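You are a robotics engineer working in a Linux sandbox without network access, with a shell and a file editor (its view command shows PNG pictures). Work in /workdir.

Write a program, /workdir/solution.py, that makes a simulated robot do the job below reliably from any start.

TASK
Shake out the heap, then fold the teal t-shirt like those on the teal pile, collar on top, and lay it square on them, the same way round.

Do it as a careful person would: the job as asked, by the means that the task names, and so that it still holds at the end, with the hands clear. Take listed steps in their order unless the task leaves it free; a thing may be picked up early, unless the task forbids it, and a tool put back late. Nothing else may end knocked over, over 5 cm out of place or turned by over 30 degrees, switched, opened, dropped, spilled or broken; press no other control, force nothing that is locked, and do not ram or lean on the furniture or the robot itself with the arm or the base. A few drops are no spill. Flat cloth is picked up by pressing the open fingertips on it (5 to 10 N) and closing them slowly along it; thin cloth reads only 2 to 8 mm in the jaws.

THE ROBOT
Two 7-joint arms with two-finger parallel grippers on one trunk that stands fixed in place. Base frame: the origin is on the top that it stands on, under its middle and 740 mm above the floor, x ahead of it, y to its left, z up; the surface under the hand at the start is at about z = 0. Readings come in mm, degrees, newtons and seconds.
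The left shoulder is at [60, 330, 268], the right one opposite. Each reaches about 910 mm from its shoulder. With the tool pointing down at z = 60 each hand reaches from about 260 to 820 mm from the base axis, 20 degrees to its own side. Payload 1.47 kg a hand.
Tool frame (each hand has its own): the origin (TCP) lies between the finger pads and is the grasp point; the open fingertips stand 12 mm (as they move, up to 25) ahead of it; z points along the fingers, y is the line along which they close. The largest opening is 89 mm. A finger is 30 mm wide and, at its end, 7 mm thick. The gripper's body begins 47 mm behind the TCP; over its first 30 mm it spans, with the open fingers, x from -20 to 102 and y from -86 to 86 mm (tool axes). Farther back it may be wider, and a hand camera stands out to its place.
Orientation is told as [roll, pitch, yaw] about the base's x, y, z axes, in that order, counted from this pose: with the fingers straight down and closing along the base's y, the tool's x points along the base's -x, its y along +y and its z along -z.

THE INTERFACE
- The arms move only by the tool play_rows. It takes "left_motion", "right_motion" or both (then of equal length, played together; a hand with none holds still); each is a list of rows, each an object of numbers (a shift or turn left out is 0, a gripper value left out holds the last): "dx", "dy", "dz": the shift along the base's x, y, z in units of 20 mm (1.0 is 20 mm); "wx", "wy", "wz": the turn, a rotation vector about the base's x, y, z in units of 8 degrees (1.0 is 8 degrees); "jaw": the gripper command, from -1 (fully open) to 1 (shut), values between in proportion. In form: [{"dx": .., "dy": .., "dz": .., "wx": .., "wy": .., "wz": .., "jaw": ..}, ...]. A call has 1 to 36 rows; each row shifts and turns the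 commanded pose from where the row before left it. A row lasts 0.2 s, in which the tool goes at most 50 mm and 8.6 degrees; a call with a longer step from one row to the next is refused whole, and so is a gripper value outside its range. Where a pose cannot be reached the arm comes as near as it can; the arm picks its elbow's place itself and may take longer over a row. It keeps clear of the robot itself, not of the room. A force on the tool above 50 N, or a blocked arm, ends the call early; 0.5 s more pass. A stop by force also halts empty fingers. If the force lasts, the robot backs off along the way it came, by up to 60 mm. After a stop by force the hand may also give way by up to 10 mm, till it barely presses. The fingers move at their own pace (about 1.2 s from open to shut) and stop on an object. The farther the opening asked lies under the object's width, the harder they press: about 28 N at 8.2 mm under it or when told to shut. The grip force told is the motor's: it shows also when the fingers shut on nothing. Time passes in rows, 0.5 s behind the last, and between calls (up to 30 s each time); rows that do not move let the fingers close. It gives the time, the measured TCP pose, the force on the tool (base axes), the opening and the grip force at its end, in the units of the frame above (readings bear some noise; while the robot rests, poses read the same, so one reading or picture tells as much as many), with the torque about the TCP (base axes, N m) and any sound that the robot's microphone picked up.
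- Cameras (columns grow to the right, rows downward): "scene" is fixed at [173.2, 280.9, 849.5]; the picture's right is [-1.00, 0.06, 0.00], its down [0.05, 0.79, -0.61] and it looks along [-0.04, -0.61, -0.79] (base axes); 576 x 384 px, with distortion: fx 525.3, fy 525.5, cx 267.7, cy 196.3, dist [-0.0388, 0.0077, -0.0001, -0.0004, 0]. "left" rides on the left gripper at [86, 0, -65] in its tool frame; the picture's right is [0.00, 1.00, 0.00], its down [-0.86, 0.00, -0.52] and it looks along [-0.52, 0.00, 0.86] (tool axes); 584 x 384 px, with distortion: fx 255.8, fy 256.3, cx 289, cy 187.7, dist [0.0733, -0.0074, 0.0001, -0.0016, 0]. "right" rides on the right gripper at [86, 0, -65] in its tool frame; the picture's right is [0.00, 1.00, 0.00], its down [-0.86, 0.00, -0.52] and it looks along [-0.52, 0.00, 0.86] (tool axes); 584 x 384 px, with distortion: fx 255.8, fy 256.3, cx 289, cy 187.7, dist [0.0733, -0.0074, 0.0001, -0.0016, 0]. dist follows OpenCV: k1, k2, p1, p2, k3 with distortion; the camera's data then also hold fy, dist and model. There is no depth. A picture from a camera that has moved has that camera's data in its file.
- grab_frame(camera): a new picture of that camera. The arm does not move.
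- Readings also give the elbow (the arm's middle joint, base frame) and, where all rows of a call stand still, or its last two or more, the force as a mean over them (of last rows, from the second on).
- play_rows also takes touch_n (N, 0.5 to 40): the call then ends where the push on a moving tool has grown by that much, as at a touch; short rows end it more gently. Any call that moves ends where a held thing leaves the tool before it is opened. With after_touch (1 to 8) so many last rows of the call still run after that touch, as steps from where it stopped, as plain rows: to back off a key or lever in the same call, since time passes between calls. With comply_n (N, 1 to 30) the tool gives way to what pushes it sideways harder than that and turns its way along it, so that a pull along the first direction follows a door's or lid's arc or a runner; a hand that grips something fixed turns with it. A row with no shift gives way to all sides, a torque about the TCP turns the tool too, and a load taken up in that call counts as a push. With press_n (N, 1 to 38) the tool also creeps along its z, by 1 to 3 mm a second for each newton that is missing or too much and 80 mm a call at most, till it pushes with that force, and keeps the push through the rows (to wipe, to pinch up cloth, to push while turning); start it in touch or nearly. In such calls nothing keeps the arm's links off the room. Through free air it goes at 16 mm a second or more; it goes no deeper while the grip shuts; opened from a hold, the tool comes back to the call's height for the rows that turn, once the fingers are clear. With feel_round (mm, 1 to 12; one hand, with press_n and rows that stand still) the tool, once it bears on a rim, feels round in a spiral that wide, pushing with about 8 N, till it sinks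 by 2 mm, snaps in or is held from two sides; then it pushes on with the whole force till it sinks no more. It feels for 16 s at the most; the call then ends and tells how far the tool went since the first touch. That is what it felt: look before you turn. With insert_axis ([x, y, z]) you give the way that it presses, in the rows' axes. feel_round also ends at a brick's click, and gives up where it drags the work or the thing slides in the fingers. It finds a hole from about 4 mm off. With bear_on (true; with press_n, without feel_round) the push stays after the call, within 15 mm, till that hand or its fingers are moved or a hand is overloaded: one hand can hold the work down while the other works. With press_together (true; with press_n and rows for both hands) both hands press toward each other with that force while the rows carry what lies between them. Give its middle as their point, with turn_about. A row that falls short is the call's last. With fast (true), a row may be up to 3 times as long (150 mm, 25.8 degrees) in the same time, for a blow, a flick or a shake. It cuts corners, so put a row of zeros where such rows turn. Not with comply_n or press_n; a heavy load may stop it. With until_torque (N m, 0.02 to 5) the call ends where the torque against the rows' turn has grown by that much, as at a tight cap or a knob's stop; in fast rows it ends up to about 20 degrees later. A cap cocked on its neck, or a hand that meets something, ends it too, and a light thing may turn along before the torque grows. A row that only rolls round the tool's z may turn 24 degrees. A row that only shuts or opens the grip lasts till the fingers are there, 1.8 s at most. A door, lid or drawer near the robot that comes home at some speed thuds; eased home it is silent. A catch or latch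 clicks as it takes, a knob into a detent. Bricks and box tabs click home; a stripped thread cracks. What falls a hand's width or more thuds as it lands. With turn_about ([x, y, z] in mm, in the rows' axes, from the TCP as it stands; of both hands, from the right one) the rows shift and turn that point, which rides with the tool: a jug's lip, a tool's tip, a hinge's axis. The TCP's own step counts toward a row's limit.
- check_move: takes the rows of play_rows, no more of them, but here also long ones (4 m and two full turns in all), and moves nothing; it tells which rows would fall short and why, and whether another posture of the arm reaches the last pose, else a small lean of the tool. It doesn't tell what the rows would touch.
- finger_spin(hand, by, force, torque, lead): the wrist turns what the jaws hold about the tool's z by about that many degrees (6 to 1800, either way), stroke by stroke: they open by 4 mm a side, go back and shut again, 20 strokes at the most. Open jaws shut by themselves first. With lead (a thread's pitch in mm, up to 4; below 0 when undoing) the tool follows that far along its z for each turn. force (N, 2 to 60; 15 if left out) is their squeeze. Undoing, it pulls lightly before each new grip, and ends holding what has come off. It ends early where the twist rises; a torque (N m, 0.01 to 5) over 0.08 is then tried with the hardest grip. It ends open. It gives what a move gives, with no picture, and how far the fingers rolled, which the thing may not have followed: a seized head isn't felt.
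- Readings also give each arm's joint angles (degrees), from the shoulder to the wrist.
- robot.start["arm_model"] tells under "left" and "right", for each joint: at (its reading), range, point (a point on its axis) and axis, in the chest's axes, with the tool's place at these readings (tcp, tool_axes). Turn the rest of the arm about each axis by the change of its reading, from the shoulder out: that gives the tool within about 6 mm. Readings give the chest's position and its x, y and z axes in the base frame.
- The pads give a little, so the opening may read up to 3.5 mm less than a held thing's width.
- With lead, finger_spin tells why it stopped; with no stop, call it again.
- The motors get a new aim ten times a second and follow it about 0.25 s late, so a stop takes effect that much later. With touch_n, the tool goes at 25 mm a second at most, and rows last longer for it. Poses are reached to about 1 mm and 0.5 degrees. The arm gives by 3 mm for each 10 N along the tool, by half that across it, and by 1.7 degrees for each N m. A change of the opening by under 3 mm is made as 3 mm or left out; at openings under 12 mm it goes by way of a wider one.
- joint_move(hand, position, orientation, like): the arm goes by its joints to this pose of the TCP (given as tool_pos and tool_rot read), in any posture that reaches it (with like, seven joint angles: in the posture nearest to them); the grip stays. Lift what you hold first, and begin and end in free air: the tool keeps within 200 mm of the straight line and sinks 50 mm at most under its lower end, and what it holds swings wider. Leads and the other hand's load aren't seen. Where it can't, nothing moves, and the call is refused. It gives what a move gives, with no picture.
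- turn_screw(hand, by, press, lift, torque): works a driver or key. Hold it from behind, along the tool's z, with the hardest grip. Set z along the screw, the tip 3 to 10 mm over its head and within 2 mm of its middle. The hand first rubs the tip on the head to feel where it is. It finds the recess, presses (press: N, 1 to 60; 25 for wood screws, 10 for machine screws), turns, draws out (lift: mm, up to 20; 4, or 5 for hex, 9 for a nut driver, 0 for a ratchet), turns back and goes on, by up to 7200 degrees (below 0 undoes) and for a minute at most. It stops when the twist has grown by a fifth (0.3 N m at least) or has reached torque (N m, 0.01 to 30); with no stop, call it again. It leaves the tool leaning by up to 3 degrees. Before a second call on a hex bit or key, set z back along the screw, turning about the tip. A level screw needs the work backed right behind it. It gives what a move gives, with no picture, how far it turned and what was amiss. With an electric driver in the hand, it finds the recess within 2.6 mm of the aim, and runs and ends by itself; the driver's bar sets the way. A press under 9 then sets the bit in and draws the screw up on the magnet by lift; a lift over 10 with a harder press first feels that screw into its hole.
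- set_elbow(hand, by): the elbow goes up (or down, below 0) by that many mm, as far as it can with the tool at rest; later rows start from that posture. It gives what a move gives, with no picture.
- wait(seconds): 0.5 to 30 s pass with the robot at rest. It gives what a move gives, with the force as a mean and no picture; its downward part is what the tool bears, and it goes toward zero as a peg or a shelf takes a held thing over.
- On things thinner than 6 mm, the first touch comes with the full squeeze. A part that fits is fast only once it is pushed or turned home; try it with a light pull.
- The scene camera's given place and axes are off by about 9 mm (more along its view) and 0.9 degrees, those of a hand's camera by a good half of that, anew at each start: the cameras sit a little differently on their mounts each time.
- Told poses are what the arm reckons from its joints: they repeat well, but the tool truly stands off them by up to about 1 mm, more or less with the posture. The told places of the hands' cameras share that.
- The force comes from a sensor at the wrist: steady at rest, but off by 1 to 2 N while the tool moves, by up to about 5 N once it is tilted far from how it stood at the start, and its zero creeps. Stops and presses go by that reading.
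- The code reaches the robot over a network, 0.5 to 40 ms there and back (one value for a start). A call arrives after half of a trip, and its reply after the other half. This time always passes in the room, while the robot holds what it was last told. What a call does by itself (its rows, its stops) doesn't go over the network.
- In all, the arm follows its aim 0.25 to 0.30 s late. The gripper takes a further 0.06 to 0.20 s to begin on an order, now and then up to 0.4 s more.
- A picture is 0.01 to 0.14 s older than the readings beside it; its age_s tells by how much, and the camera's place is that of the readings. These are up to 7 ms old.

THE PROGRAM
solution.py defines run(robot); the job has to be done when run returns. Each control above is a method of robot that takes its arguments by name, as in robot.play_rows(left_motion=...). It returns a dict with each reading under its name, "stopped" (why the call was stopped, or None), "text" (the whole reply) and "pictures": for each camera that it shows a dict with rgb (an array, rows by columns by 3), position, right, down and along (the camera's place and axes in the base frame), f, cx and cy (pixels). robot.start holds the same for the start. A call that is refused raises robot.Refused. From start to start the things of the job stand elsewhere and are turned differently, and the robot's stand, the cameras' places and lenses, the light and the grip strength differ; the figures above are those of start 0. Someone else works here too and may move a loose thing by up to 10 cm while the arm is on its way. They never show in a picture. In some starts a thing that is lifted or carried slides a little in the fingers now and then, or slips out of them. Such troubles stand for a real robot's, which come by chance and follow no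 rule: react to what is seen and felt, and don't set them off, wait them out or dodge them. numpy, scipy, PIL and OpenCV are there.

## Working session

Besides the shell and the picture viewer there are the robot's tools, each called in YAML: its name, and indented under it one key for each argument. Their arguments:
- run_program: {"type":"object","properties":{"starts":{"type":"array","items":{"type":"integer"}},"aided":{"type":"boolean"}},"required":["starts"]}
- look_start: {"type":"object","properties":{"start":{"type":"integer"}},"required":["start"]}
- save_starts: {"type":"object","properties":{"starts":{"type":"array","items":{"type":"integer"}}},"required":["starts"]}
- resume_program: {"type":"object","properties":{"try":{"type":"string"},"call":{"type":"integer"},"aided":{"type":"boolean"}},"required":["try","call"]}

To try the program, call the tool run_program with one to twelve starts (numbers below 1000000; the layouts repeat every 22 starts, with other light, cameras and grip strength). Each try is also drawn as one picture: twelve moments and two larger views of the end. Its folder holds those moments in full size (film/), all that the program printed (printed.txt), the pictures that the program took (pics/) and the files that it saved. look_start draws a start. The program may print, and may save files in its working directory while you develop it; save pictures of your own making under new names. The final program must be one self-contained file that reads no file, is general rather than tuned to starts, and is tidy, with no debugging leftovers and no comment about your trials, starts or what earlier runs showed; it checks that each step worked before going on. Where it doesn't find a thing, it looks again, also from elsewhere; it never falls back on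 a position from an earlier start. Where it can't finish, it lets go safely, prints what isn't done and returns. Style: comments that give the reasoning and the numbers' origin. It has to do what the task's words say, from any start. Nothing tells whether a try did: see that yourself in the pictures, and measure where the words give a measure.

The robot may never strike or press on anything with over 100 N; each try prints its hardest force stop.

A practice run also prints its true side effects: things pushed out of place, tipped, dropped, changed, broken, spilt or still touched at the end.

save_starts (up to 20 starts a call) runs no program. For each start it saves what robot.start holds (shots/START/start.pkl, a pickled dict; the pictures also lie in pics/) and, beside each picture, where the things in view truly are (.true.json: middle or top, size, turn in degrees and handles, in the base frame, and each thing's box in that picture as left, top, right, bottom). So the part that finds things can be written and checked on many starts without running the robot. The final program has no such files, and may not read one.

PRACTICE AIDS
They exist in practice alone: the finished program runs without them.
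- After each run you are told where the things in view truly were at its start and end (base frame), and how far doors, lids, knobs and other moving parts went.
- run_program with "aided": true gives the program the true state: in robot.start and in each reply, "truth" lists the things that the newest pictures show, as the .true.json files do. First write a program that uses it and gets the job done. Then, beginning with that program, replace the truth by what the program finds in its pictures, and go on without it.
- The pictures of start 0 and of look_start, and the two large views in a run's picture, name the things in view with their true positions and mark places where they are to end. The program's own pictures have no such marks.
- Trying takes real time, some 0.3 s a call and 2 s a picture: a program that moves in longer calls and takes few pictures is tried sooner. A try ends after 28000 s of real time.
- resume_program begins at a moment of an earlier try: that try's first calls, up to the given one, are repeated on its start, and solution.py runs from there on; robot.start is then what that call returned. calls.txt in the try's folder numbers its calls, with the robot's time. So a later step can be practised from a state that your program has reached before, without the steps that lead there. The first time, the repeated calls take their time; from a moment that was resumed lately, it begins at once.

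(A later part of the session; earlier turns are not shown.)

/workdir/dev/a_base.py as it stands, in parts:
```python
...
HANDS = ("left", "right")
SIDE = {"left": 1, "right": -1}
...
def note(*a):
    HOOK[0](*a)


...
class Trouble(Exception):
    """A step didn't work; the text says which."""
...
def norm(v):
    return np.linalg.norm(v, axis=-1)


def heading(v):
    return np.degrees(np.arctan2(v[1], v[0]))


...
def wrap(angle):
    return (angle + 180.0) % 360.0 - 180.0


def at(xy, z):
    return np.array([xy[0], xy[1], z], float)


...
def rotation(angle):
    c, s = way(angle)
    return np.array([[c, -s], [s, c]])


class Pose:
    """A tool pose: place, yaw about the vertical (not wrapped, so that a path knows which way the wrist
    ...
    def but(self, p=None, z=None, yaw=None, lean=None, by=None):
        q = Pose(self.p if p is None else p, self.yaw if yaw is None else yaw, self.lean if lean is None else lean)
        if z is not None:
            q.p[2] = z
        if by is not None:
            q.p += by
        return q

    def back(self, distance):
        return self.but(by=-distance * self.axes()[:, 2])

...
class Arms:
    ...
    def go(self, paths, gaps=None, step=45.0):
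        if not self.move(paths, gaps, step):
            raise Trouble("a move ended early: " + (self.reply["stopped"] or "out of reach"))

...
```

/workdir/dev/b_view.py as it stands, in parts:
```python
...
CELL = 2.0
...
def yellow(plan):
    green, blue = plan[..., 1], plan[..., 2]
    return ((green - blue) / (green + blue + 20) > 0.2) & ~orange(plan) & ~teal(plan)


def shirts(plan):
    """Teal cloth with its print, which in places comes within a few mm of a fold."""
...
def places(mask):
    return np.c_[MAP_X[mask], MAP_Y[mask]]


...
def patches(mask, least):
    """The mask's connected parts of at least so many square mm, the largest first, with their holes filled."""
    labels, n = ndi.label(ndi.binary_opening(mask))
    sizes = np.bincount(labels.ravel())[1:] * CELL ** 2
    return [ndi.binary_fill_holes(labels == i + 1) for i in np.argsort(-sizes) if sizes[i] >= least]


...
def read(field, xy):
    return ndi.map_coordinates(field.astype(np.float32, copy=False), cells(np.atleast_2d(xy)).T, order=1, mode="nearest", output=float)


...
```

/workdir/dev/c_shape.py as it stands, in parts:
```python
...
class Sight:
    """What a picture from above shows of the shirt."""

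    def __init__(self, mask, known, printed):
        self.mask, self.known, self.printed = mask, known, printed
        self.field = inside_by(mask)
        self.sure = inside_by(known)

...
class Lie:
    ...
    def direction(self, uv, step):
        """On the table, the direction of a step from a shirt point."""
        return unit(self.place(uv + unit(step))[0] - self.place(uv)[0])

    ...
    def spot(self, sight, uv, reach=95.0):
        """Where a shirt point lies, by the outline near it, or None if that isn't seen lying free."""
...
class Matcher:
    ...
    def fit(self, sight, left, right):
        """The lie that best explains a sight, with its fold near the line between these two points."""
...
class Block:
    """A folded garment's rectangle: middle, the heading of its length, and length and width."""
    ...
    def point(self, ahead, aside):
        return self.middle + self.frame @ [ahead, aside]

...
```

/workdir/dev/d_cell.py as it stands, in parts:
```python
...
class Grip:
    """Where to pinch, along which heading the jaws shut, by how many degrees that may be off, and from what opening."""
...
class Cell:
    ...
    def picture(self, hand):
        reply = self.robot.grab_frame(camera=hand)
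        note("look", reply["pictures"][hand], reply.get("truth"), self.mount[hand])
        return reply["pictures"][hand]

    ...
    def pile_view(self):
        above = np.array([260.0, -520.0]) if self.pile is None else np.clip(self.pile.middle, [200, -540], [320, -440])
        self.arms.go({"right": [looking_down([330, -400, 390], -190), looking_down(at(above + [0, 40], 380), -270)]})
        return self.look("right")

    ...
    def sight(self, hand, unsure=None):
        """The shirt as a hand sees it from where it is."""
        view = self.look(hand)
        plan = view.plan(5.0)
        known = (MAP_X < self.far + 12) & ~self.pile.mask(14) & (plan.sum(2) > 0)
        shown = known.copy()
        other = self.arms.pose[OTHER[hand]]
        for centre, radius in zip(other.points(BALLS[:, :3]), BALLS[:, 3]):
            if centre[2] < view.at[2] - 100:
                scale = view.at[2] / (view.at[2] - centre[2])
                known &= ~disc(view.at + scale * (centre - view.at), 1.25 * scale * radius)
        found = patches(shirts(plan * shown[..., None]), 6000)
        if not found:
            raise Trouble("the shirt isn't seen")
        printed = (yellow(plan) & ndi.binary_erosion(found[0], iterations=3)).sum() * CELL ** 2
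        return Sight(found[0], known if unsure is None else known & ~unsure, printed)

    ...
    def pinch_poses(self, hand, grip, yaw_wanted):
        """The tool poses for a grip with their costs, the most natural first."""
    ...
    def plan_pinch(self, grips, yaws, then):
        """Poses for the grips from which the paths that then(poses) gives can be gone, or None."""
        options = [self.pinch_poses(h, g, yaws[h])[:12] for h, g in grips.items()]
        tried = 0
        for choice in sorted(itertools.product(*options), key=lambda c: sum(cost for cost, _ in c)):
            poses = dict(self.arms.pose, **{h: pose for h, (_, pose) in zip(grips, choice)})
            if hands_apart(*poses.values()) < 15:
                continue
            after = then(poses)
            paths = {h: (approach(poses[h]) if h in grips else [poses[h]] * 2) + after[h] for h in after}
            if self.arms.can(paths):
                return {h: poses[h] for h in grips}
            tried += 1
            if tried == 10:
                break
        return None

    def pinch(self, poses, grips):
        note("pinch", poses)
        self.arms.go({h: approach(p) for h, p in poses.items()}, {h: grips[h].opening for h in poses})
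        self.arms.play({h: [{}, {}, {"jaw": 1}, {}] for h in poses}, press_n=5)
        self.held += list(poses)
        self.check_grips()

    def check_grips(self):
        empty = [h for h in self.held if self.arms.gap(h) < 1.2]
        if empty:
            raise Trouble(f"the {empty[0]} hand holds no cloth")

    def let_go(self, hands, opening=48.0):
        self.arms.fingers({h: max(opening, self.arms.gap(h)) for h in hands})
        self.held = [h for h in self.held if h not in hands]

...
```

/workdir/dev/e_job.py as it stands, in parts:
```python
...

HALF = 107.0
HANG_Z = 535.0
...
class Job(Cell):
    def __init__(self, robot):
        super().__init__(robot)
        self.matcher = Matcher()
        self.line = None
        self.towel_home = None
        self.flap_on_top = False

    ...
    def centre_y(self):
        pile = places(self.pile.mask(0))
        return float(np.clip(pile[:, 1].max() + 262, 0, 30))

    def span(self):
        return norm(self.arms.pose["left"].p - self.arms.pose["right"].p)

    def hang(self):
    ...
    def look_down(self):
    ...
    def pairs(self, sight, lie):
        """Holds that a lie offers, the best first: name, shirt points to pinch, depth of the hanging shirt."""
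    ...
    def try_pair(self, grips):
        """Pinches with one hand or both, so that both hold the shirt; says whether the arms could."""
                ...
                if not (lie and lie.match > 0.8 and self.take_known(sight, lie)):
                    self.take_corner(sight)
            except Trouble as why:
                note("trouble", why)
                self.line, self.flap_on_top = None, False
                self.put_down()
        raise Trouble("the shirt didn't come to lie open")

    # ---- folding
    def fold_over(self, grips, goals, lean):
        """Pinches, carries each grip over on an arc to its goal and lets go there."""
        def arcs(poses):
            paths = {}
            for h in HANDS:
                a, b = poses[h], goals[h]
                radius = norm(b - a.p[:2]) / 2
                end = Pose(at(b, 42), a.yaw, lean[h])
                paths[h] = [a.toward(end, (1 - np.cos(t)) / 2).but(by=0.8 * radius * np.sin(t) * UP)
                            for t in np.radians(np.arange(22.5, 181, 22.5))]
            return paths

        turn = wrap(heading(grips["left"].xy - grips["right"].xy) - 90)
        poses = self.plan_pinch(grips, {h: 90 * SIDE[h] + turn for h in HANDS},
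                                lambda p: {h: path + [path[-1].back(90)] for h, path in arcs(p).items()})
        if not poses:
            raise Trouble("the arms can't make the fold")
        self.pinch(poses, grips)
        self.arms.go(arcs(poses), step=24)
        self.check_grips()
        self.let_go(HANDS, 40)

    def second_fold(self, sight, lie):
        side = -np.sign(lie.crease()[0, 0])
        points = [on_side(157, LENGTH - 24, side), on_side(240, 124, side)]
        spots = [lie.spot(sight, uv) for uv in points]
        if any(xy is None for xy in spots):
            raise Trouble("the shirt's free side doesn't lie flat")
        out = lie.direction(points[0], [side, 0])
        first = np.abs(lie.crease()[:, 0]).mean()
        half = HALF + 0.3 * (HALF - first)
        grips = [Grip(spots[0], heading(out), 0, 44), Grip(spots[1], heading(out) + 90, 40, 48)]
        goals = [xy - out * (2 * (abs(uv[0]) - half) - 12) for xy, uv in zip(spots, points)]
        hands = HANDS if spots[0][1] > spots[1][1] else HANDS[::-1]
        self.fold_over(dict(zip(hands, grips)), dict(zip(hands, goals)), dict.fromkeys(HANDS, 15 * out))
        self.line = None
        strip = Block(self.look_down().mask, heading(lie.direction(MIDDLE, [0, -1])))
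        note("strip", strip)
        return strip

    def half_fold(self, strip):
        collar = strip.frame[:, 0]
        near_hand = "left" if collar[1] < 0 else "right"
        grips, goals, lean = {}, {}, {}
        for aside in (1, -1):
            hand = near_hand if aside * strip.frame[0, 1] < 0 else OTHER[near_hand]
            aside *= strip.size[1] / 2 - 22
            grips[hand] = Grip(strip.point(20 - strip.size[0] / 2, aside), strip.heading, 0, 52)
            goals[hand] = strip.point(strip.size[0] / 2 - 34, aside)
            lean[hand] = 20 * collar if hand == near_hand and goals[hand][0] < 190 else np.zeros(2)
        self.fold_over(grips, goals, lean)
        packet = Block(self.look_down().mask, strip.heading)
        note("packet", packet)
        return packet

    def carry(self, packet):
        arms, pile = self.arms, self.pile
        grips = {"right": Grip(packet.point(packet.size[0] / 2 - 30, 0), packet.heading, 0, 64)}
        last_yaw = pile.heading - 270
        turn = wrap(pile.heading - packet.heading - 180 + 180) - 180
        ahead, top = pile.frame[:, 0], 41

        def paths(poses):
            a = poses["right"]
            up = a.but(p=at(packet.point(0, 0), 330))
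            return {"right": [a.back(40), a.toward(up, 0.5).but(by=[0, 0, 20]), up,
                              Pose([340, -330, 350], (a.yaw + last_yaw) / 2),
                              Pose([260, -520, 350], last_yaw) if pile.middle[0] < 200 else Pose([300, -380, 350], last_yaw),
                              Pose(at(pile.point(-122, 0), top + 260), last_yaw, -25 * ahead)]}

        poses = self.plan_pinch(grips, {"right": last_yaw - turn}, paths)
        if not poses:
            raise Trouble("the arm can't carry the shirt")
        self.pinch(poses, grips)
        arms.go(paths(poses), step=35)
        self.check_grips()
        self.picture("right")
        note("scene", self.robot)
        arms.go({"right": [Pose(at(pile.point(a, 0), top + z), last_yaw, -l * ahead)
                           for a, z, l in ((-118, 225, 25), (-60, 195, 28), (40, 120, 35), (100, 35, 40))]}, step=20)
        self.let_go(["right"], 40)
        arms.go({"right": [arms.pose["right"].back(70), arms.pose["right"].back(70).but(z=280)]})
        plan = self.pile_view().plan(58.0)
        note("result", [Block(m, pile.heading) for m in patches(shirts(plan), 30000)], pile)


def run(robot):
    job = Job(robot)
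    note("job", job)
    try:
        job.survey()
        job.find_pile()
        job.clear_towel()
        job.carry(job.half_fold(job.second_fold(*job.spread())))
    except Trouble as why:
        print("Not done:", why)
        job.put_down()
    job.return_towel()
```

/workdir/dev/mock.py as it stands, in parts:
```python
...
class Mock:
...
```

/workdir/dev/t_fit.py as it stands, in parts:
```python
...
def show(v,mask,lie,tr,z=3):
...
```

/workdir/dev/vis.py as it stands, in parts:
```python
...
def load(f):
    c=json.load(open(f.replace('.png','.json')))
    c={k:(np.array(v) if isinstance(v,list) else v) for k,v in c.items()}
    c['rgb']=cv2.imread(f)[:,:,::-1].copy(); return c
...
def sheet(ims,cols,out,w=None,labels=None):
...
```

```bash
cd /workdir; python - <<'E'
s=open('dev/e_job.py').read()
a=s.index('    # ---- folding'); b=s.index('def run(robot)')
new='''    # ---- folding
    def both(self, x, z, lean_x=0.0):
        """Both hands on a line across the table, as far apart as they are, each leaning clear of its own column."""
        poses = {}
        for h in HANDS:
            xy = np.array([x, self.centre_y() + SIDE[h] * self.span() / 2])
            lean = np.clip((250 - norm(xy - self.arms.foot[h])) / 4.5, 0, 25)
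            poses[h] = Pose(at(xy, z), 90 * SIDE[h], (lean_x, SIDE[h] * lean))
        return poses

    def fold_sides(self, turn_z=234.0):
        near = min(190.0, self.far - 265)
        marks = [(near + 160, 385), (near, turn_z), (near + 50, turn_z - 55), (near + 180, 62, -20), (near + 203, 38, -25)]
        self.arms.go({h: [self.both(*m)[h] for m in marks] for h in HANDS}, step=26)
        self.check_grips()
        self.let_go(HANDS, 30)
        self.line = None
        return self.block(90)

    def block(self, lengthwise):
        sight = self.look_down()
        block = Block(sight.mask, lengthwise)
        if len(sight.print_) > 300 and block.frame[:, 0] @ (sight.print_.mean(0) - block.middle) < 0 and block.size[0] > 350:
            block = Block(sight.mask, lengthwise - 180)
        note("block", block, (sight.print_.mean(0) - block.middle) @ block.frame, len(sight.print_))
        return block

    def fold_in_half(self, strip):
        collar, ahead = at(strip.frame[:, 0], 0), strip.size[0] / 2 - 238

        def paths(poses):
            marks = ((0, 45), (50, 140), (150, 250), (235, 290), (235, 255), (150, 205), (25, 70), (0, 40))
            return {h: [poses[h].but(z=z, by=a * collar) for a, z in marks] for h in HANDS}

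        spots = [strip.point(ahead, aside * (strip.size[1] / 2 - 22)) for aside in (1, -1)]
        choices = [dict(zip(HANDS, (Grip(xy, strip.heading, 0, 50) for xy in order))) for order in (spots, spots[::-1])]
        for grips in choices:
            poses = self.plan_pinch(grips, {h: 90 * SIDE[h] for h in HANDS}, paths)
            if poses:
                break
        else:
            raise Trouble("the arms can't make the half fold")
        self.pinch(poses, grips)
        self.arms.go(paths(poses), step=26)
        self.check_grips()
        self.let_go(HANDS, 30)
        return self.block(strip.heading)

    def carry(self, packet):
        arms, pile, top = self.arms, self.pile, 41.0
        grips = {"right": Grip(packet.point(22 - packet.size[0] / 2, 0), packet.heading, 0, 56)}
        foot, edge = arms.foot["right"], -pile.size[0] / 2

        def paths(poses):
            a = poses["right"]
            easy = heading(pile.middle - foot) - 180
            b = a.spun(easy + wrap(a.yaw + pile.heading - packet.heading - easy))
            lift = [a.but(p=at(packet.point(s - packet.size[0] / 2, 0), z)) for s, z in ((24, 50), (80, 150), (170, 260), (200, 335))]
            way_round = [lift[-1].p[:2], [330, -150], [340, -300], pile.point(edge + 240, 0)]
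            run = np.linspace(0, 3, 13)
            round_ = np.c_[[np.interp(run, range(4), c) for c in np.transpose(way_round)]].T
            over = [a.spun(a.yaw + s / 3 * (b.yaw - a.yaw)).but(p=at(xy, 335)) for s, xy in zip(run[1:], round_[1:])]
            down = [b.but(p=at(pile.point(edge + s, 0), top + z)) for s, z in ((240, 250), (165, 200), (30, 65), (4, 36))]
            wrists = np.array([p.back(269).p[:2] for p in down])
            if norm(wrists - foot).min() < 185 or wrists[:, 1].min() < min(-590, pile.middle[1] - 70):
                return None
            return {"right": lift + over + down + [down[-1].back(70)]}

        poses = self.plan_pinch(grips, {"right": -90}, paths)
        if not poses:
            raise Trouble("the arm can't carry the shirt")
        self.pinch(poses, grips)
        path = paths(poses)["right"]
        arms.go({"right": path[:-5]}, step=35)
        self.check_grips()
        self.picture("right")
        note("scene", self.robot)
        arms.go({"right": path[-5:-1]}, step=22)
        self.let_go(["right"], 36)
        arms.go({"right": [path[-1], path[-1].but(z=280)]})
        plan = self.pile_view().plan(58.0)
        note("result", [Block(m, pile.heading) for m in patches(shirts(plan), 30000)], pile)
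        note("scene", self.robot)


'''
s=s[:a]+new+s[b:]
s=s.replace('HALF = 107.0','HALF = 112.0')
open('dev/e_job.py','w').write(s)

s=open('dev/a_base.py').read()
s=s.replace('''    def back(self, distance):''','''    def spun(self, yaw):
        """The same pose turned about the vertical, lean and all."""
        return Pose(self.p, yaw, rotation(yaw - self.yaw) @ self.lean)

    def back(self, distance):''')
open('dev/a_base.py','w').write(s)

s=open('dev/d_cell.py').read()
s=s.replace('''self.pinch_poses(h, g, yaws[h])[:12]''','''self.pinch_poses(h, g, yaws[h])[:16]''')
s=s.replace('''            after = then(poses)
''','''            after = then(poses)
            if not after:
                continue
''')
s=s.replace('''        printed = (yellow(plan) & ndi.binary_erosion(found[0], iterations=3)).sum() * CELL ** 2
        return Sight(found[0], known if unsure is None else known & ~unsure, printed)''','''        print_ = places(yellow(plan) & ndi.binary_erosion(found[0], iterations=3))
        return Sight(found[0], known if unsure is None else known & ~unsure, print_)''')
open('dev/d_cell.py','w').write(s)
s=open('dev/c_shape.py').read()
s=s.replace('''    def __init__(self, mask, known, printed):
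        self.mask, self.known, self.printed = mask, known, printed''','''    def __init__(self, mask, known, print_):
        self.mask, self.known, self.print_, self.printed = mask, known, print_, len(print_) * CELL ** 2''')
open('dev/c_shape.py','w').write(s)

s=open('dev/dbg.py').read()
s+='''def restore(robot,run,look):
    """The job as it stood at that look of that run."""
    import e_job
    st=pickle.load(open(f'/workdir/shots/{int(run.split("start")[1])%22}/start.pkl','rb'))
    robot.start={**st,**robot.wait(seconds=0.5)}
    job=e_job.Job(robot); d=pickle.load(open(f'/workdir/runs/{run}/s{look:03d}.pkl','rb'))
    job.arms.pose=d.pop('pose'); job.__dict__.update(d); note('job',job); N[0]=look-1
    return job
'''
open('dev/dbg.py','w').write(s)
s=open('dev/mock.py').read()
s+='''    def wait(s,seconds): s._n+=1; return s.r
'''
open('dev/mock.py','w').write(s)
E
cat > solution.py <<'E'
import sys; sys.path.insert(0,'/workdir/dev')
import dbg
from e_job import *
def run(robot):
    job=dbg.restore(robot,'013_start14',14)
    sight=job.look_down(); lie=job.matcher.fit(sight,*job.line.values()); note('lie',sight,lie)
    name,points,depth=next(job.pairs(sight,lie))
    spots=[lie.spot(sight,uv) for uv in points]
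    assert job.try_pair([Grip(xy,heading(lie.direction(uv,[1,0])),0) for xy,uv in zip(spots,points)])
    job.hang()
    try:
        job.carry(job.fold_in_half(job.fold_sides()))
    except Trouble as e: print(e)
E
cat > dev/t_mock2.py <<'E'
import sys,os,traceback
os.chdir('/tmp/m'); sys.path.insert(0,'/workdir/dev'); sys.path.insert(0,'/workdir')
import dbg,mock,solution
r='/workdir/runs/'
R=mock.Mock(int(sys.argv[1]),[r+a+'.pkl' for a in sys.argv[2:]]); solution.run(R); print(R.r['clock'])
E
python dev/t_mock2.py 14 013_start14/v014 013_start9/v016 013_start9/v017 013_start9/v020;  grep '^#' /tmp/m/log.txt | cut -c1-200 | head -30
```

```text
the arm can't carry the shirt
42.8
# lie area 126 print 2576.0 [168.6 189.2  16.5 -24.8   7. ] 0.915 [[206, 79], [128, 468]]
# spot [-112.  446.] [ 282.2 -221.4] [-16.4  19. ] 0.83
# spot [-112.   50.] [346.1 144.4] [ 17.8 -10.1] 1.0
# pinch {'left': <[346. 144.  31.] 86 [0. 0.]>, 'right': <[ 282. -221.   31.] -94 [-0. -0.]>}
# block <[207.  -9.] 97.8 [477. 184.] 0.99 7> [nan nan] 0
# pinch {'left': <[138. -18.  31.] 8 [0. 0.]>, 'right': <[276.   1.  31.] -172 [-0. -0.]>}
# block <[190. 115.] 90.0 [241. 190.] 0.99 5> [nan nan] 0
# can: hands too near
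# can: hands too near/workdir/dev/e_job.py:282: RuntimeWarning: Mean of empty slice.
  note("block", block, (sight.print_.mean(0) - block.middle) @ block.frame, len(sight.print_))
numpy/_core/_methods.py:136: RuntimeWarning: invalid value encountered in divide
  ret = um.true_divide(
```

```bash
cd /workdir; python - <<'E'
s=open('dev/e_job.py').read()
s=s.replace('''        poses = self.plan_pinch(grips, {"right": -90}, paths)
''','''        arms.go({"left": Pose([300, 430, 400], 90)})
        poses = self.plan_pinch(grips, {"right": -90}, paths)
''')
open('dev/e_job.py','w').write(s)
E
python dev/t_mock2.py 14 013_start14/v014 013_start9/v016 013_start9/v017 013_start9/v020 2>/dev/null;  grep '^#' /tmp/m/log.txt | cut -c1-200 | tail -3; tail -16 /tmp/m/log.txt | cut -c1-100
```

```text
70.4
# block <[190. 115.] 90.0 [241. 190.] 0.99 5> [nan nan] 0
# pinch {'right': <[190.  16.  34.] -180 [-12.  -0.]>}
# result [<[ 270. -453.] -10.3 [207. 302.] 0.79 15>] <[ 241. -502.] -7.1 [223. 198.] 0.98 4>
  !!  ['']
[2|63.6|c31] play 1 {}
     l <[300. 430. 400.] 90 [-0.  0.]> F [0.0, 0.0, 0.0] gap 30.0 0.1 [47, 8, 4, 88, 0, 84, -129]
     r <[ 135. -489.   77.] -277 [ 1. 12.]> F [0.0, 0.0, 0.0] gap 36.0 0.1 [-53, -23, 13, 123, 5, 80
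  !!  ['']
[2|65.1|c32] play 5 {}
     l <[300. 430. 400.] 90 [-0.  0.]> F [0.0, 0.0, 0.0] gap 30.0 0.1 [47, 8, 4, 88, 0, 84, -129]
     r <[ 133. -503.  280.] -277 [ 1. 12.]> F [0.0, 0.0, 0.0] gap 36.0 0.1 [-53, -23, 13, 123, 5, 80
  !!  ['']
[2|70.4|c33] play 24 {}
     l <[300. 430. 400.] 90 [-0.  0.]> F [0.0, 0.0, 0.0] gap 30.0 0.1 [47, 8, 4, 88, 0, 84, -129]
     r <[ 241. -462.  380.] -270 [ -0. -31.]> F [0.0, 0.0, 0.0] gap 36.0 0.1 [-53, -23, 13, 123, 5, 
  !!  ['']
look 19 c34 [[275, -621, 47], [242, -442, 90], [296, -358, 19], [301, -391, 12]] neck [293.0, -284.0
# result [<[ 270. -453.] -10.3 [207. 302.] 0.79 15>] <[ 241. -502.] -7.1 [223. 198.] 0.98 4>
look 20 c35 [[275, -621, 47], [242, -442, 90], [296, -358, 19], [301, -391, 12]] neck [293.0, -284.0
```

resume_program:
  try: "013_start14"
  call: 68
  aided: true

```text
start 14: the program ran to its end; ended at 229 s after 36 calls; force stops 0; side effects: bed towel was pushed out of place; picture: runs/016_start14/film.png
truly, at the start (base frame, mm): teal t-shirt middle [210.0, -127.0, 36.0], its own corners (two of the hem, then the upper outer ends) [[137.0, -123.0, 3.0], [222.0, -106.0, 20.0], [226.0, -228.0, 1.0], [156.0, -50.0, 1.0]], the middle of its top edge [303.0, -175.0, 3.0], 17% lying open; folded teal t-shirt middle [243.0, -501.0, 31.0], turned -97.0 degrees; towel middle [437.0, -28.0, 27.0], its own corners [[377.0, -28.0, 1.0], [439.0, -98.0, 19.0], [374.0, -50.0, 50.0], [443.0, 95.0, 1.0]], 22% lying open; folded teal t-shirt middle [252.0, -504.0, 10.0], turned -100.0 degrees; winder leaflet middle [635.0, -243.0, 133.0], turned -90.0 degrees
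truly, at the end (base frame, mm): teal t-shirt middle [222.0, -493.0, 57.0], its own corners (two of the hem, then the upper outer ends) [[276.0, -487.0, 50.0], [307.0, -544.0, 47.0], [313.0, -497.0, 46.0], [255.0, -487.0, 68.0]], the middle of its top edge [343.0, -509.0, 59.0], 26% lying open; folded teal t-shirt middle [242.0, -501.0, 31.0], turned -97.0 degrees; folded teal t-shirt middle [252.0, -504.0, 10.0], turned -100.0 degrees; towel middle [384.0, 451.0, 18.0], its own corners [[302.0, 485.0, 19.0], [366.0, 366.0, 10.0], [334.0, 425.0, 38.0], [412.0, 571.0, 1.0]], 26% lying open
```

```bash
cd /workdir; cat > dev/show.py <<'E'
import sys,glob,pickle,cv2,numpy as np
sys.path.insert(0,'/workdir/dev'); import vis
# show.py run [first] [cols]: raw pictures, brightened
d=glob.glob(f'/workdir/runs/{sys.argv[1]}*')[0]; first=int(sys.argv[2]) if len(sys.argv)>2 else 0
ims=[];lab=[]
for f in sorted(glob.glob(d+'/v*.pkl')):
    if int(f[-7:-4])<first: continue
    p=pickle.load(open(f,'rb')); im=p[0]['rgb'][:,:,::-1].astype(float)
    ims.append(np.clip(255*(im/np.percentile(im,92))**.7,0,255).astype(np.uint8)); lab.append(f[-7:-4])
    print(f[-7:-4],[(t['centre'],t['top_z'],t['corners']) for t in p[1] or [] if t['name']=='teal t-shirt'])
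vis.sheet(ims,int(sys.argv[3]) if len(sys.argv)>3 else 3,'/workdir/pics/a.png',labels=lab)
E
grep -v '^     [lr] \|!!  \[..\]' runs/016_start14/log.txt | cut -c1-200; python dev/show.py 016 15
```

```text
look 14 c2 [[165, -197, 6], [341, -257, 7], [445, 61, 1], [98, 177, 28]] neck [222.0, 198.0, 2.0] 0.72
# lie area 127 print 2588.0 [168.6 189.1  16.4 -24.6   7.1] 0.914 [[206, 79], [128, 468]]
# spot [-112.  446.] [ 282.1 -221.4] [-16.1  18.8] 0.86
# spot [-112.   50.] [353.2 140.4] [ 25.  -14.3] 0.97
# pinch {'left': <[353. 140.  31.] 86 [0. 0.]>, 'right': <[ 282. -221.   31.] -94 [-0. -0.]>}
[1210|150.8|c4] play 12 {}
[1247|156.9|c5] play 4 {'press_n': 5}
[1276|161.1|c6] play 14 {}
[1286|162.8|c7] play 25 {'touch_n': 1.5}
[1296|164.3|c8] play 1 {}
[1316|167.2|c9] play 7 {'fast': True}
[1358|173.5|c10] play 29 {}
[1363|174.7|c11] play 1 {}
[1370|178.1|c13] play 14 {}
look 15 c14 [[255, -224, 2], [347, -218, 1], [289, 165, 9], [340, 114, 7]] neck [274.0, 242.0, 2.0] 0.54
# block <[295.   4.] 88.9 [466. 207.] 0.98 13> [89.1 25.8] 893
# can: hands too near
# can: hands too near
# pinch {'left': <[213.   1.  31.] -1 [ 0. -0.]>, 'right': <[376.  -2.  31.] -181 [-0.  0.]>}
[1375|182.3|c16] play 16 {}
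[1392|185.1|c17] play 4 {'press_n': 5}
[1433|192.1|c18] play 32 {}
[1443|193.2|c19] play 1 {}
[1451|197.2|c21] play 17 {}
look 16 c22 [[245, 173, 7], [365, 167, 7], [312, 145, 5], [287, 125, 13]] neck [273.0, 223.0, 2.0] 0.31
# block <[294.  98.] 85.6 [242. 222.] 0.96 9> [-20.8  23.8] 843
[1453|199.4|c23] play 7 {}
# pinch {'right': <[286.  -0.  34.] -4 [-12.   1.]>}
[1458|202.9|c25] play 14 {}
[1482|206.8|c26] play 4 {'press_n': 5}
[1523|214.6|c27] play 36 {}
[1532|216.1|c28] play 5 {}
look 17 c29 [[357, -495, 147], [364, -549, 120], [378, -504, 134], [370, -502, 180]] neck [427.0, -499.0, 106.0] 0.11
look 18 c30 [[356, -493, 147], [363, -546, 120], [378, -501, 135], [370, -500, 180]] neck [427.0, -494.0, 106.0] 0.11
[1558|220.4|c31] play 18 {}
[1565|221.6|c32] play 1 {}
[1571|223.2|c33] play 5 {}
[1574|228.7|c34] play 25 {}
look 19 c35 [[276, -487, 50], [307, -544, 47], [313, -497, 46], [255, -487, 68]] neck [343.0, -509.0, 59.0] 0.26
# result [<[ 230. -499.] -5.2 [237. 199.] 0.96 5>] <[ 241. -502.] -7.1 [223. 198.] 0.98 4>
look 20 c36 [[276, -487, 50], [307, -544, 47], [313, -497, 46], [255, -487, 68]] neck [343.0, -509.0, 59.0] 0.26
015 [([297.0, 27.0, 8.0], 27.0, [[203.0, 246.0, 18.0], [194.0, -230.0, 9.0], [397.0, -222.0, 21.0], [399.0, 218.0, 18.0]])]
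016 [([293.0, 89.0, 13.0], 39.0, [[190.0, -11.0, 28.0], [401.0, -15.0, 5.0], [405.0, 199.0, 17.0], [197.0, 226.0, 10.0]])]
017 [([379.0, -513.0, 222.0], 340.0, [[302.0, -587.0, 273.0], [412.0, -587.0, 111.0], [462.0, -460.0, 119.0], [350.0, -426.0, 318.0]])]
018 [([379.0, -512.0, 222.0], 340.0, [[302.0, -587.0, 273.0], [412.0, -583.0, 110.0], [461.0, -456.0, 119.0], [349.0, -426.0, 318.0]])]
019 [([222.0, -493.0, 57.0], 89.0, [[130.0, -587.0, 51.0], [343.0, -578.0, 77.0], [339.0, -422.0, 62.0], [124.0, -382.0, 55.0]])]
020 [([222.0, -493.0, 57.0], 89.0, [[130.0, -587.0, 51.0], [343.0, -578.0, 77.0], [339.0, -422.0, 62.0], [124.0, -382.0, 55.0]])]
```

View /workdir/pics/a.png

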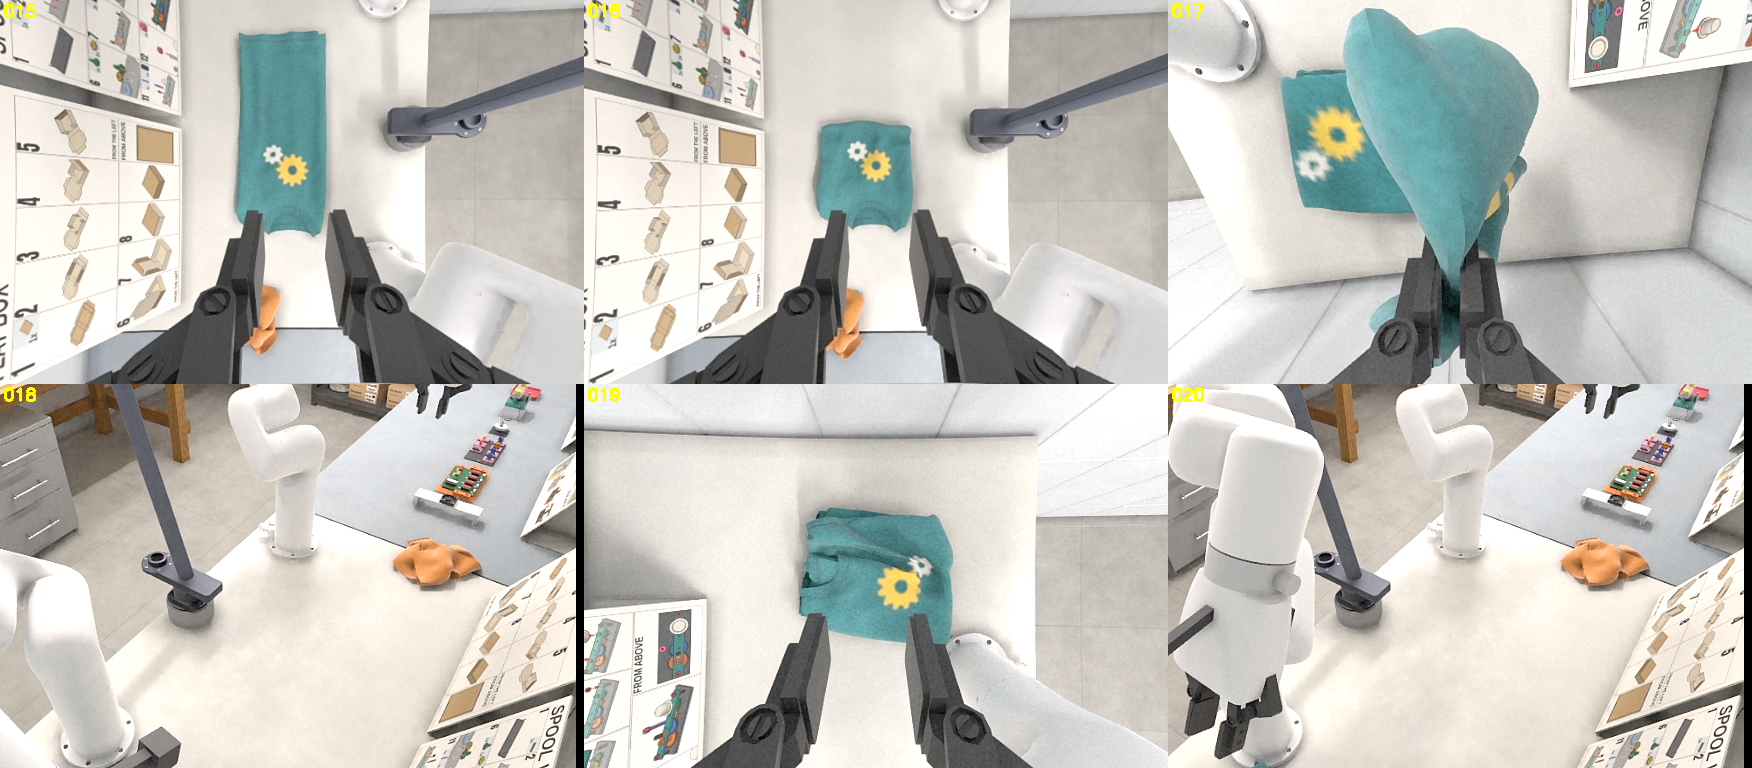

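```bash
cd /workdir; tail -3 runs/016_start14/calls.txt | cut -c1-100; python - <<'E'
s=open('dev/e_job.py').read()
s=s.replace('''        note("block", block, (sight.print_.mean(0) - block.middle) @ block.frame, len(sight.print_))
''','''        block.print_ = (sight.print_.mean(0) - block.middle) @ block.frame if len(sight.print_) > 300 else None
        note("block", block, block.print_, len(sight.print_))
''')
s=s.replace("at(strip.frame[:, 0], 0), strip.size[0] / 2 - 238","at(strip.frame[:, 0], 0), strip.print_[0] - 84")
s=s.replace("((0, 45), (50, 140), (150, 250), (235, 290), (235, 255), (150, 205), (25, 70), (0, 40))",
 "((0, 45), (50, 140), (130, 240), (150, 305), (-140, 305), (-140, 270), (-50, 215), (95, 65), (115, 40))")
s=s.replace("Grip(packet.point(22 - packet.size[0] / 2, 0)","Grip(packet.point(packet.size[0] / 2 - 22, 0)")
s=s.replace("at(packet.point(s - packet.size[0] / 2, 0), z)","at(packet.point(packet.size[0] / 2 - s, 0), z)")
open('dev/e_job.py','w').write(s)
E
```

```text
102 228.7 s play_rows
103 228.8 s grab_frame
104 228.9 s grab_frame
```

resume_program:
  try: "013_start14"
  call: 68
  aided: true

```text
start 14: the program ran to its end; ended at 231 s after 37 calls; force stops 0; side effects: bed towel was pushed out of place; picture: runs/017_start14/film.png
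truly, at the start (base frame, mm): teal t-shirt middle [210.0, -127.0, 36.0], its own corners (two of the hem, then the upper outer ends) [[137.0, -123.0, 3.0], [222.0, -106.0, 20.0], [226.0, -228.0, 1.0], [156.0, -50.0, 1.0]], the middle of its top edge [303.0, -175.0, 3.0], 17% lying open; folded teal t-shirt middle [243.0, -501.0, 31.0], turned -97.0 degrees; towel middle [437.0, -28.0, 27.0], its own corners [[377.0, -28.0, 1.0], [439.0, -98.0, 19.0], [374.0, -50.0, 50.0], [443.0, 95.0, 1.0]], 22% lying open; folded teal t-shirt middle [252.0, -504.0, 10.0], turned -100.0 degrees; winder leaflet middle [635.0, -243.0, 133.0], turned -90.0 degrees
truly, at the end (base frame, mm): teal t-shirt middle [194.0, -498.0, 57.0], its own corners (two of the hem, then the upper outer ends) [[319.0, -477.0, 48.0], [290.0, -597.0, 49.0], [257.0, -522.0, 52.0], [227.0, -496.0, 58.0]], the middle of its top edge [282.0, -538.0, 82.0], 24% lying open; folded teal t-shirt middle [242.0, -501.0, 31.0], turned -97.0 degrees; folded teal t-shirt middle [252.0, -504.0, 10.0], turned -100.0 degrees; towel middle [384.0, 451.0, 18.0], its own corners [[302.0, 485.0, 19.0], [366.0, 366.0, 10.0], [334.0, 425.0, 38.0], [412.0, 571.0, 1.0]], 26% lying open
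```

```bash
cd /workdir; grep '^#\|^look' runs/017_start14/log.txt | cut -c1-200; python dev/show.py 017 15
```

```text
look 14 c2 [[165, -197, 6], [341, -257, 7], [445, 61, 1], [98, 177, 28]] neck [222.0, 198.0, 2.0] 0.72
# lie area 126 print 2596.0 [168.2 189.2  16.4 -23.4   7.1] 0.915 [[211, 82], [128, 468]]
# spot [-112.  446.] [ 282.4 -221.4] [-14.3  18.1] 0.86
# spot [-112.   50.] [356.1 139. ] [ 26.7 -16. ] 0.97
# pinch {'left': <[356. 139.  31.] 85 [0. 0.]>, 'right': <[ 282. -221.   31.] -95 [-0. -0.]>}
look 15 c14 [[254, -230, 2], [352, -219, 2], [295, 162, 6], [353, 108, 7]] neck [264.0, 238.0, 2.0] 0.53
# block <[297.   3.] 90.0 [464. 200.] 0.98 11> [87.5 32.4] 888
# pinch {'left': <[219.   7.  31.] 0 [0. 0.]>, 'right': <[375.   7.  31.] -180 [-0. -0.]>}
look 16 c23 [[246, -96, 2], [391, -71, 2], [322, -31, 12], [298, -7, 26]] neck [260.0, -46.0, 2.0] 0.3
# block <[303.  20.] 90.0 [231. 221.] 0.99 7> None 0
# pinch {'right': <[303. 113.  34.] -180 [-12.  -0.]>}
look 17 c30 [[354, -477, 108], [346, -590, 107], [345, -515, 173], [346, -498, 203]] neck [391.0, -531.0, 140.0] 0.1
look 18 c31 [[352, -473, 108], [344, -585, 107], [346, -514, 173], [346, -497, 203]] neck [392.0, -528.0, 140.0] 0.11
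look 19 c36 [[319, -477, 48], [290, -597, 49], [257, -522, 52], [227, -496, 58]] neck [282.0, -538.0, 82.0] 0.24
# result [<[ 223. -506.] -9.0 [246. 199.] 0.97 6>] <[ 241. -502.] -7.1 [223. 198.] 0.98 4>
look 20 c37 [[319, -477, 48], [290, -597, 49], [257, -522, 52], [227, -496, 58]] neck [282.0, -538.0, 82.0] 0.24
015 [([300.0, 23.0, 8.0], 29.0, [[210.0, 254.0, 6.0], [200.0, -224.0, 2.0], [399.0, -223.0, 22.0], [402.0, 213.0, 19.0]])]
016 [([298.0, 33.0, 14.0], 39.0, [[194.0, 138.0, 16.0], [187.0, -93.0, 11.0], [421.0, -83.0, 13.0], [398.0, 128.0, 18.0]])]
017 [([365.0, -511.0, 233.0], 339.0, [[320.0, -599.0, 117.0], [405.0, -595.0, 302.0], [430.0, -442.0, 310.0], [322.0, -437.0, 117.0]])]
018 [([365.0, -510.0, 233.0], 339.0, [[319.0, -596.0, 116.0], [405.0, -595.0, 301.0], [429.0, -442.0, 310.0], [320.0, -432.0, 119.0]])]
019 [([194.0, -498.0, 57.0], 100.0, [[91.0, -585.0, 47.0], [292.0, -606.0, 54.0], [316.0, -444.0, 47.0], [121.0, -380.0, 68.0]])]
020 [([194.0, -498.0, 57.0], 100.0, [[91.0, -585.0, 47.0], [292.0, -606.0, 54.0], [316.0, -444.0, 47.0], [121.0, -380.0, 68.0]])]
```

View /workdir/pics/a.png

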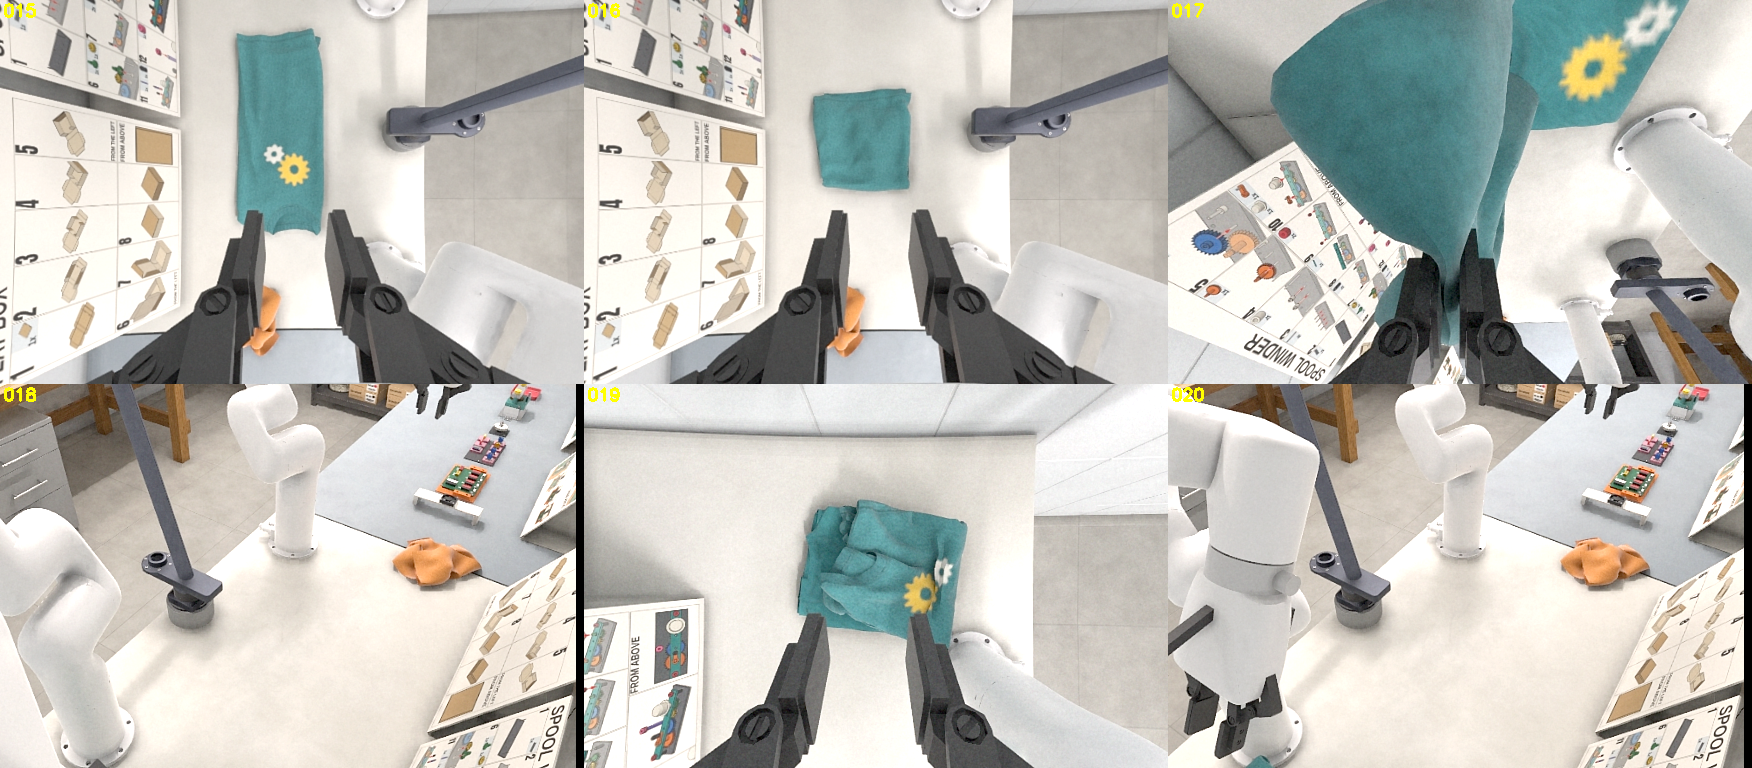

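```bash
cd /workdir; for r in 016 017; do grep -A2 "press_n" runs/${r}_start14/log.txt | cut -c1-110; done; sed -n '/^look 15/,$p' runs/013_start9/log.txt | grep -A2 press_n | cut -c1-110
```

```text
[1247|156.9|c5] play 4 {'press_n': 5}
     l <[352. 140.  28.] 85 [0. 0.]> F [-0.5, 0.1, 5.1] gap 4.4 28.2 [36, 2, -3, 154, 0, 23, -62]
     r <[ 283. -220.   27.] -94 [0. 0.]> F [-0.1, -0.2, 4.8] gap 4.4 8.1 [56, -17, -38, 173, -28, 23, -41]
--
[1392|185.1|c17] play 4 {'press_n': 5}
     l <[214.  -0.  30.] -1 [ 0. -0.]> F [0.5, -0.5, 4.1] gap 7.2 21.7 [49, 4, 15, 151, -3, 24, -114]
     r <[377.  -0.  29.] -181 [0. 0.]> F [-0.8, 0.3, 4.5] gap 7.6 17.2 [56, 18, -10, 132, 6, 31, 43]
--
[1482|206.8|c26] play 4 {'press_n': 5}
     l <[300. 432. 398.] 90 [-0. -0.]> F [0.1, 0.1, -0.1] gap 30.4 0.1 [22, -46, -24, 122, -17, 101, -89]
     r <[286.   1.  31.] -4 [-12.   1.]> F [-0.6, -0.5, 5.4] gap 8.4 27.5 [103, 20, -50, 136, 38, 44, -153]
[22|154.3|c5] play 4 {'press_n': 5}
     l <[356. 140.  27.] 85 [0. 0.]> F [0.7, 0.6, 4.7] gap 4.0 28.3 [36, 3, -3, 154, 0, 23, -62]
     r <[ 283. -220.   27.] -95 [-0.  0.]> F [-0.3, -0.7, 5.0] gap 3.6 28.0 [56, -17, -38, 172, -27, 24, -41]
--
[150|184.8|c17] play 4 {'press_n': 5}
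     l <[220.   6.  29.] 0 [ 0. -0.]> F [0.0, 0.5, 5.0] gap 6.4 20.2 [48, 4, 15, 152, -3, 24, -114]
     r <[375.   5.  29.] -180 [-0.  0.]> F [-0.5, -1.0, 6.0] gap 6.4 8.0 [56, 18, -9, 131, 6, 31, 42]
--
[243|209.4|c27] play 4 {'press_n': 5}
     l <[300. 430. 398.] 90 [-0. -0.]> F [0.2, 0.0, -0.1] gap 29.6 0.0 [16, -44, -21, 122, -15, 100, -92]
     r <[302. 113.  31.] -180 [-12.  -0.]> F [-0.2, -0.8, 4.5] gap 7.6 22.9 [62, 28, -5, 114, 17, 46, 45]
[1077|177.8|c84] play 4 {'press_n': 5}
     l <[440. 143.  27.] 5 [ 0. -0.]> F [-0.7, -0.5, 4.5] gap 3.5 27.7 [142, -30, -118, 136, -45, 38, -116]
     r <[ 387. -190.   27.] -85 [ 0. -0.]> F [-1.0, 0.6, 4.8] gap 3.5 27.9 [42, 4, -19, 153, 3, 24, -74]
--
[1170|193.9|c92] play 4 {'press_n': 5}
     l <[ 313. -209.   31.] 188 [-12.  -2.]> F [-1.1, 0.8, 5.7] gap 5.1 17.3 [72, 42, -14, 91, 25, 55, 54]
     r <[ 180. -226.   32.] 8 [-12.  -2.]> F [0.5, 0.8, 4.2] gap 5.1 28.1 [67, -40, -49, 180, -36, 47, -132]
--
[1330|215.1|c100] play 4 {'press_n': 5}
     l <[280. 172. 527.] 90 [ -0. -31.]> F [-0.3, 0.2, -0.2] gap 39.7 0.1 [95, -60, -28, 109, -16, 96, -22]
     r <[195. 206.  30.] 2 [12.  1.]> F [0.1, -0.3, 4.8] gap 4.1 27.7 [86, 31, -8, 112, -12, 35, -92]
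```

```bash
cd /workdir; python - <<'E'
s=open('dev/e_job.py').read()
s=s.replace("((0, 45), (50, 140), (130, 240), (150, 305), (-140, 305), (-140, 270), (-50, 215), (95, 65), (115, 40))",
 "((0, 45), (50, 140), (150, 250), (225, 285), (225, 255), (195, 225), (100, 212), (-70, 62), (-90, 40))")
s=s.replace("Grip(packet.point(packet.size[0] / 2 - 22, 0)","Grip(packet.point(22 - packet.size[0] / 2, 0)")
s=s.replace("at(packet.point(packet.size[0] / 2 - s, 0), z)","at(packet.point(s - packet.size[0] / 2, 0), z)")
s=s.replace("((240, 250), (165, 200), (30, 65), (4, 36))","((340, 235), (160, 85), (40, 60), (12, 36))").replace("pile.point(edge + 240, 0)]","pile.point(edge + 340, 0)]")
open('dev/e_job.py','w').write(s)
E
cat > solution.py <<'E'
import sys; sys.path.insert(0,'/workdir/dev')
import dbg
from e_job import *
def run(robot):
    job=dbg.restore(robot,'017_start14',15)
    try:
        job.carry(job.fold_in_half(job.block(90)))
    except Trouble as e: print(e)
E
sed -n 80,84p runs/017_start14/calls.txt
```

```text
80 171.4 s check_move
81 174.8 s play_rows
82 174.8 s grab_frame
83 175.1 s check_move
84 178.6 s play_rows
```

resume_program:
  try: "017_start14"
  call: 82
  aided: true

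```text
start 14: the program ran to its end; ended at 230 s after 24 calls; force stops 0; side effects: bed towel was pushed out of place; picture: runs/018_start14/film.png
truly, at the start (base frame, mm): teal t-shirt middle [210.0, -127.0, 36.0], its own corners (two of the hem, then the upper outer ends) [[137.0, -123.0, 3.0], [222.0, -106.0, 20.0], [226.0, -228.0, 1.0], [156.0, -50.0, 1.0]], the middle of its top edge [303.0, -175.0, 3.0], 17% lying open; folded teal t-shirt middle [243.0, -501.0, 31.0], turned -97.0 degrees; towel middle [437.0, -28.0, 27.0], its own corners [[377.0, -28.0, 1.0], [439.0, -98.0, 19.0], [374.0, -50.0, 50.0], [443.0, 95.0, 1.0]], 22% lying open; folded teal t-shirt middle [252.0, -504.0, 10.0], turned -100.0 degrees; winder leaflet middle [635.0, -243.0, 133.0], turned -90.0 degrees
truly, at the end (base frame, mm): teal t-shirt middle [236.0, -500.0, 57.0], its own corners (two of the hem, then the upper outer ends) [[341.0, -494.0, 50.0], [341.0, -591.0, 53.0], [323.0, -625.0, 24.0], [246.0, -505.0, 55.0]], the middle of its top edge [340.0, -488.0, 53.0], 26% lying open; folded teal t-shirt middle [242.0, -501.0, 31.0], turned -97.0 degrees; folded teal t-shirt middle [252.0, -504.0, 10.0], turned -100.0 degrees; towel middle [384.0, 451.0, 18.0], its own corners [[302.0, 485.0, 19.0], [366.0, 366.0, 10.0], [334.0, 425.0, 38.0], [412.0, 571.0, 1.0]], 26% lying open
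```

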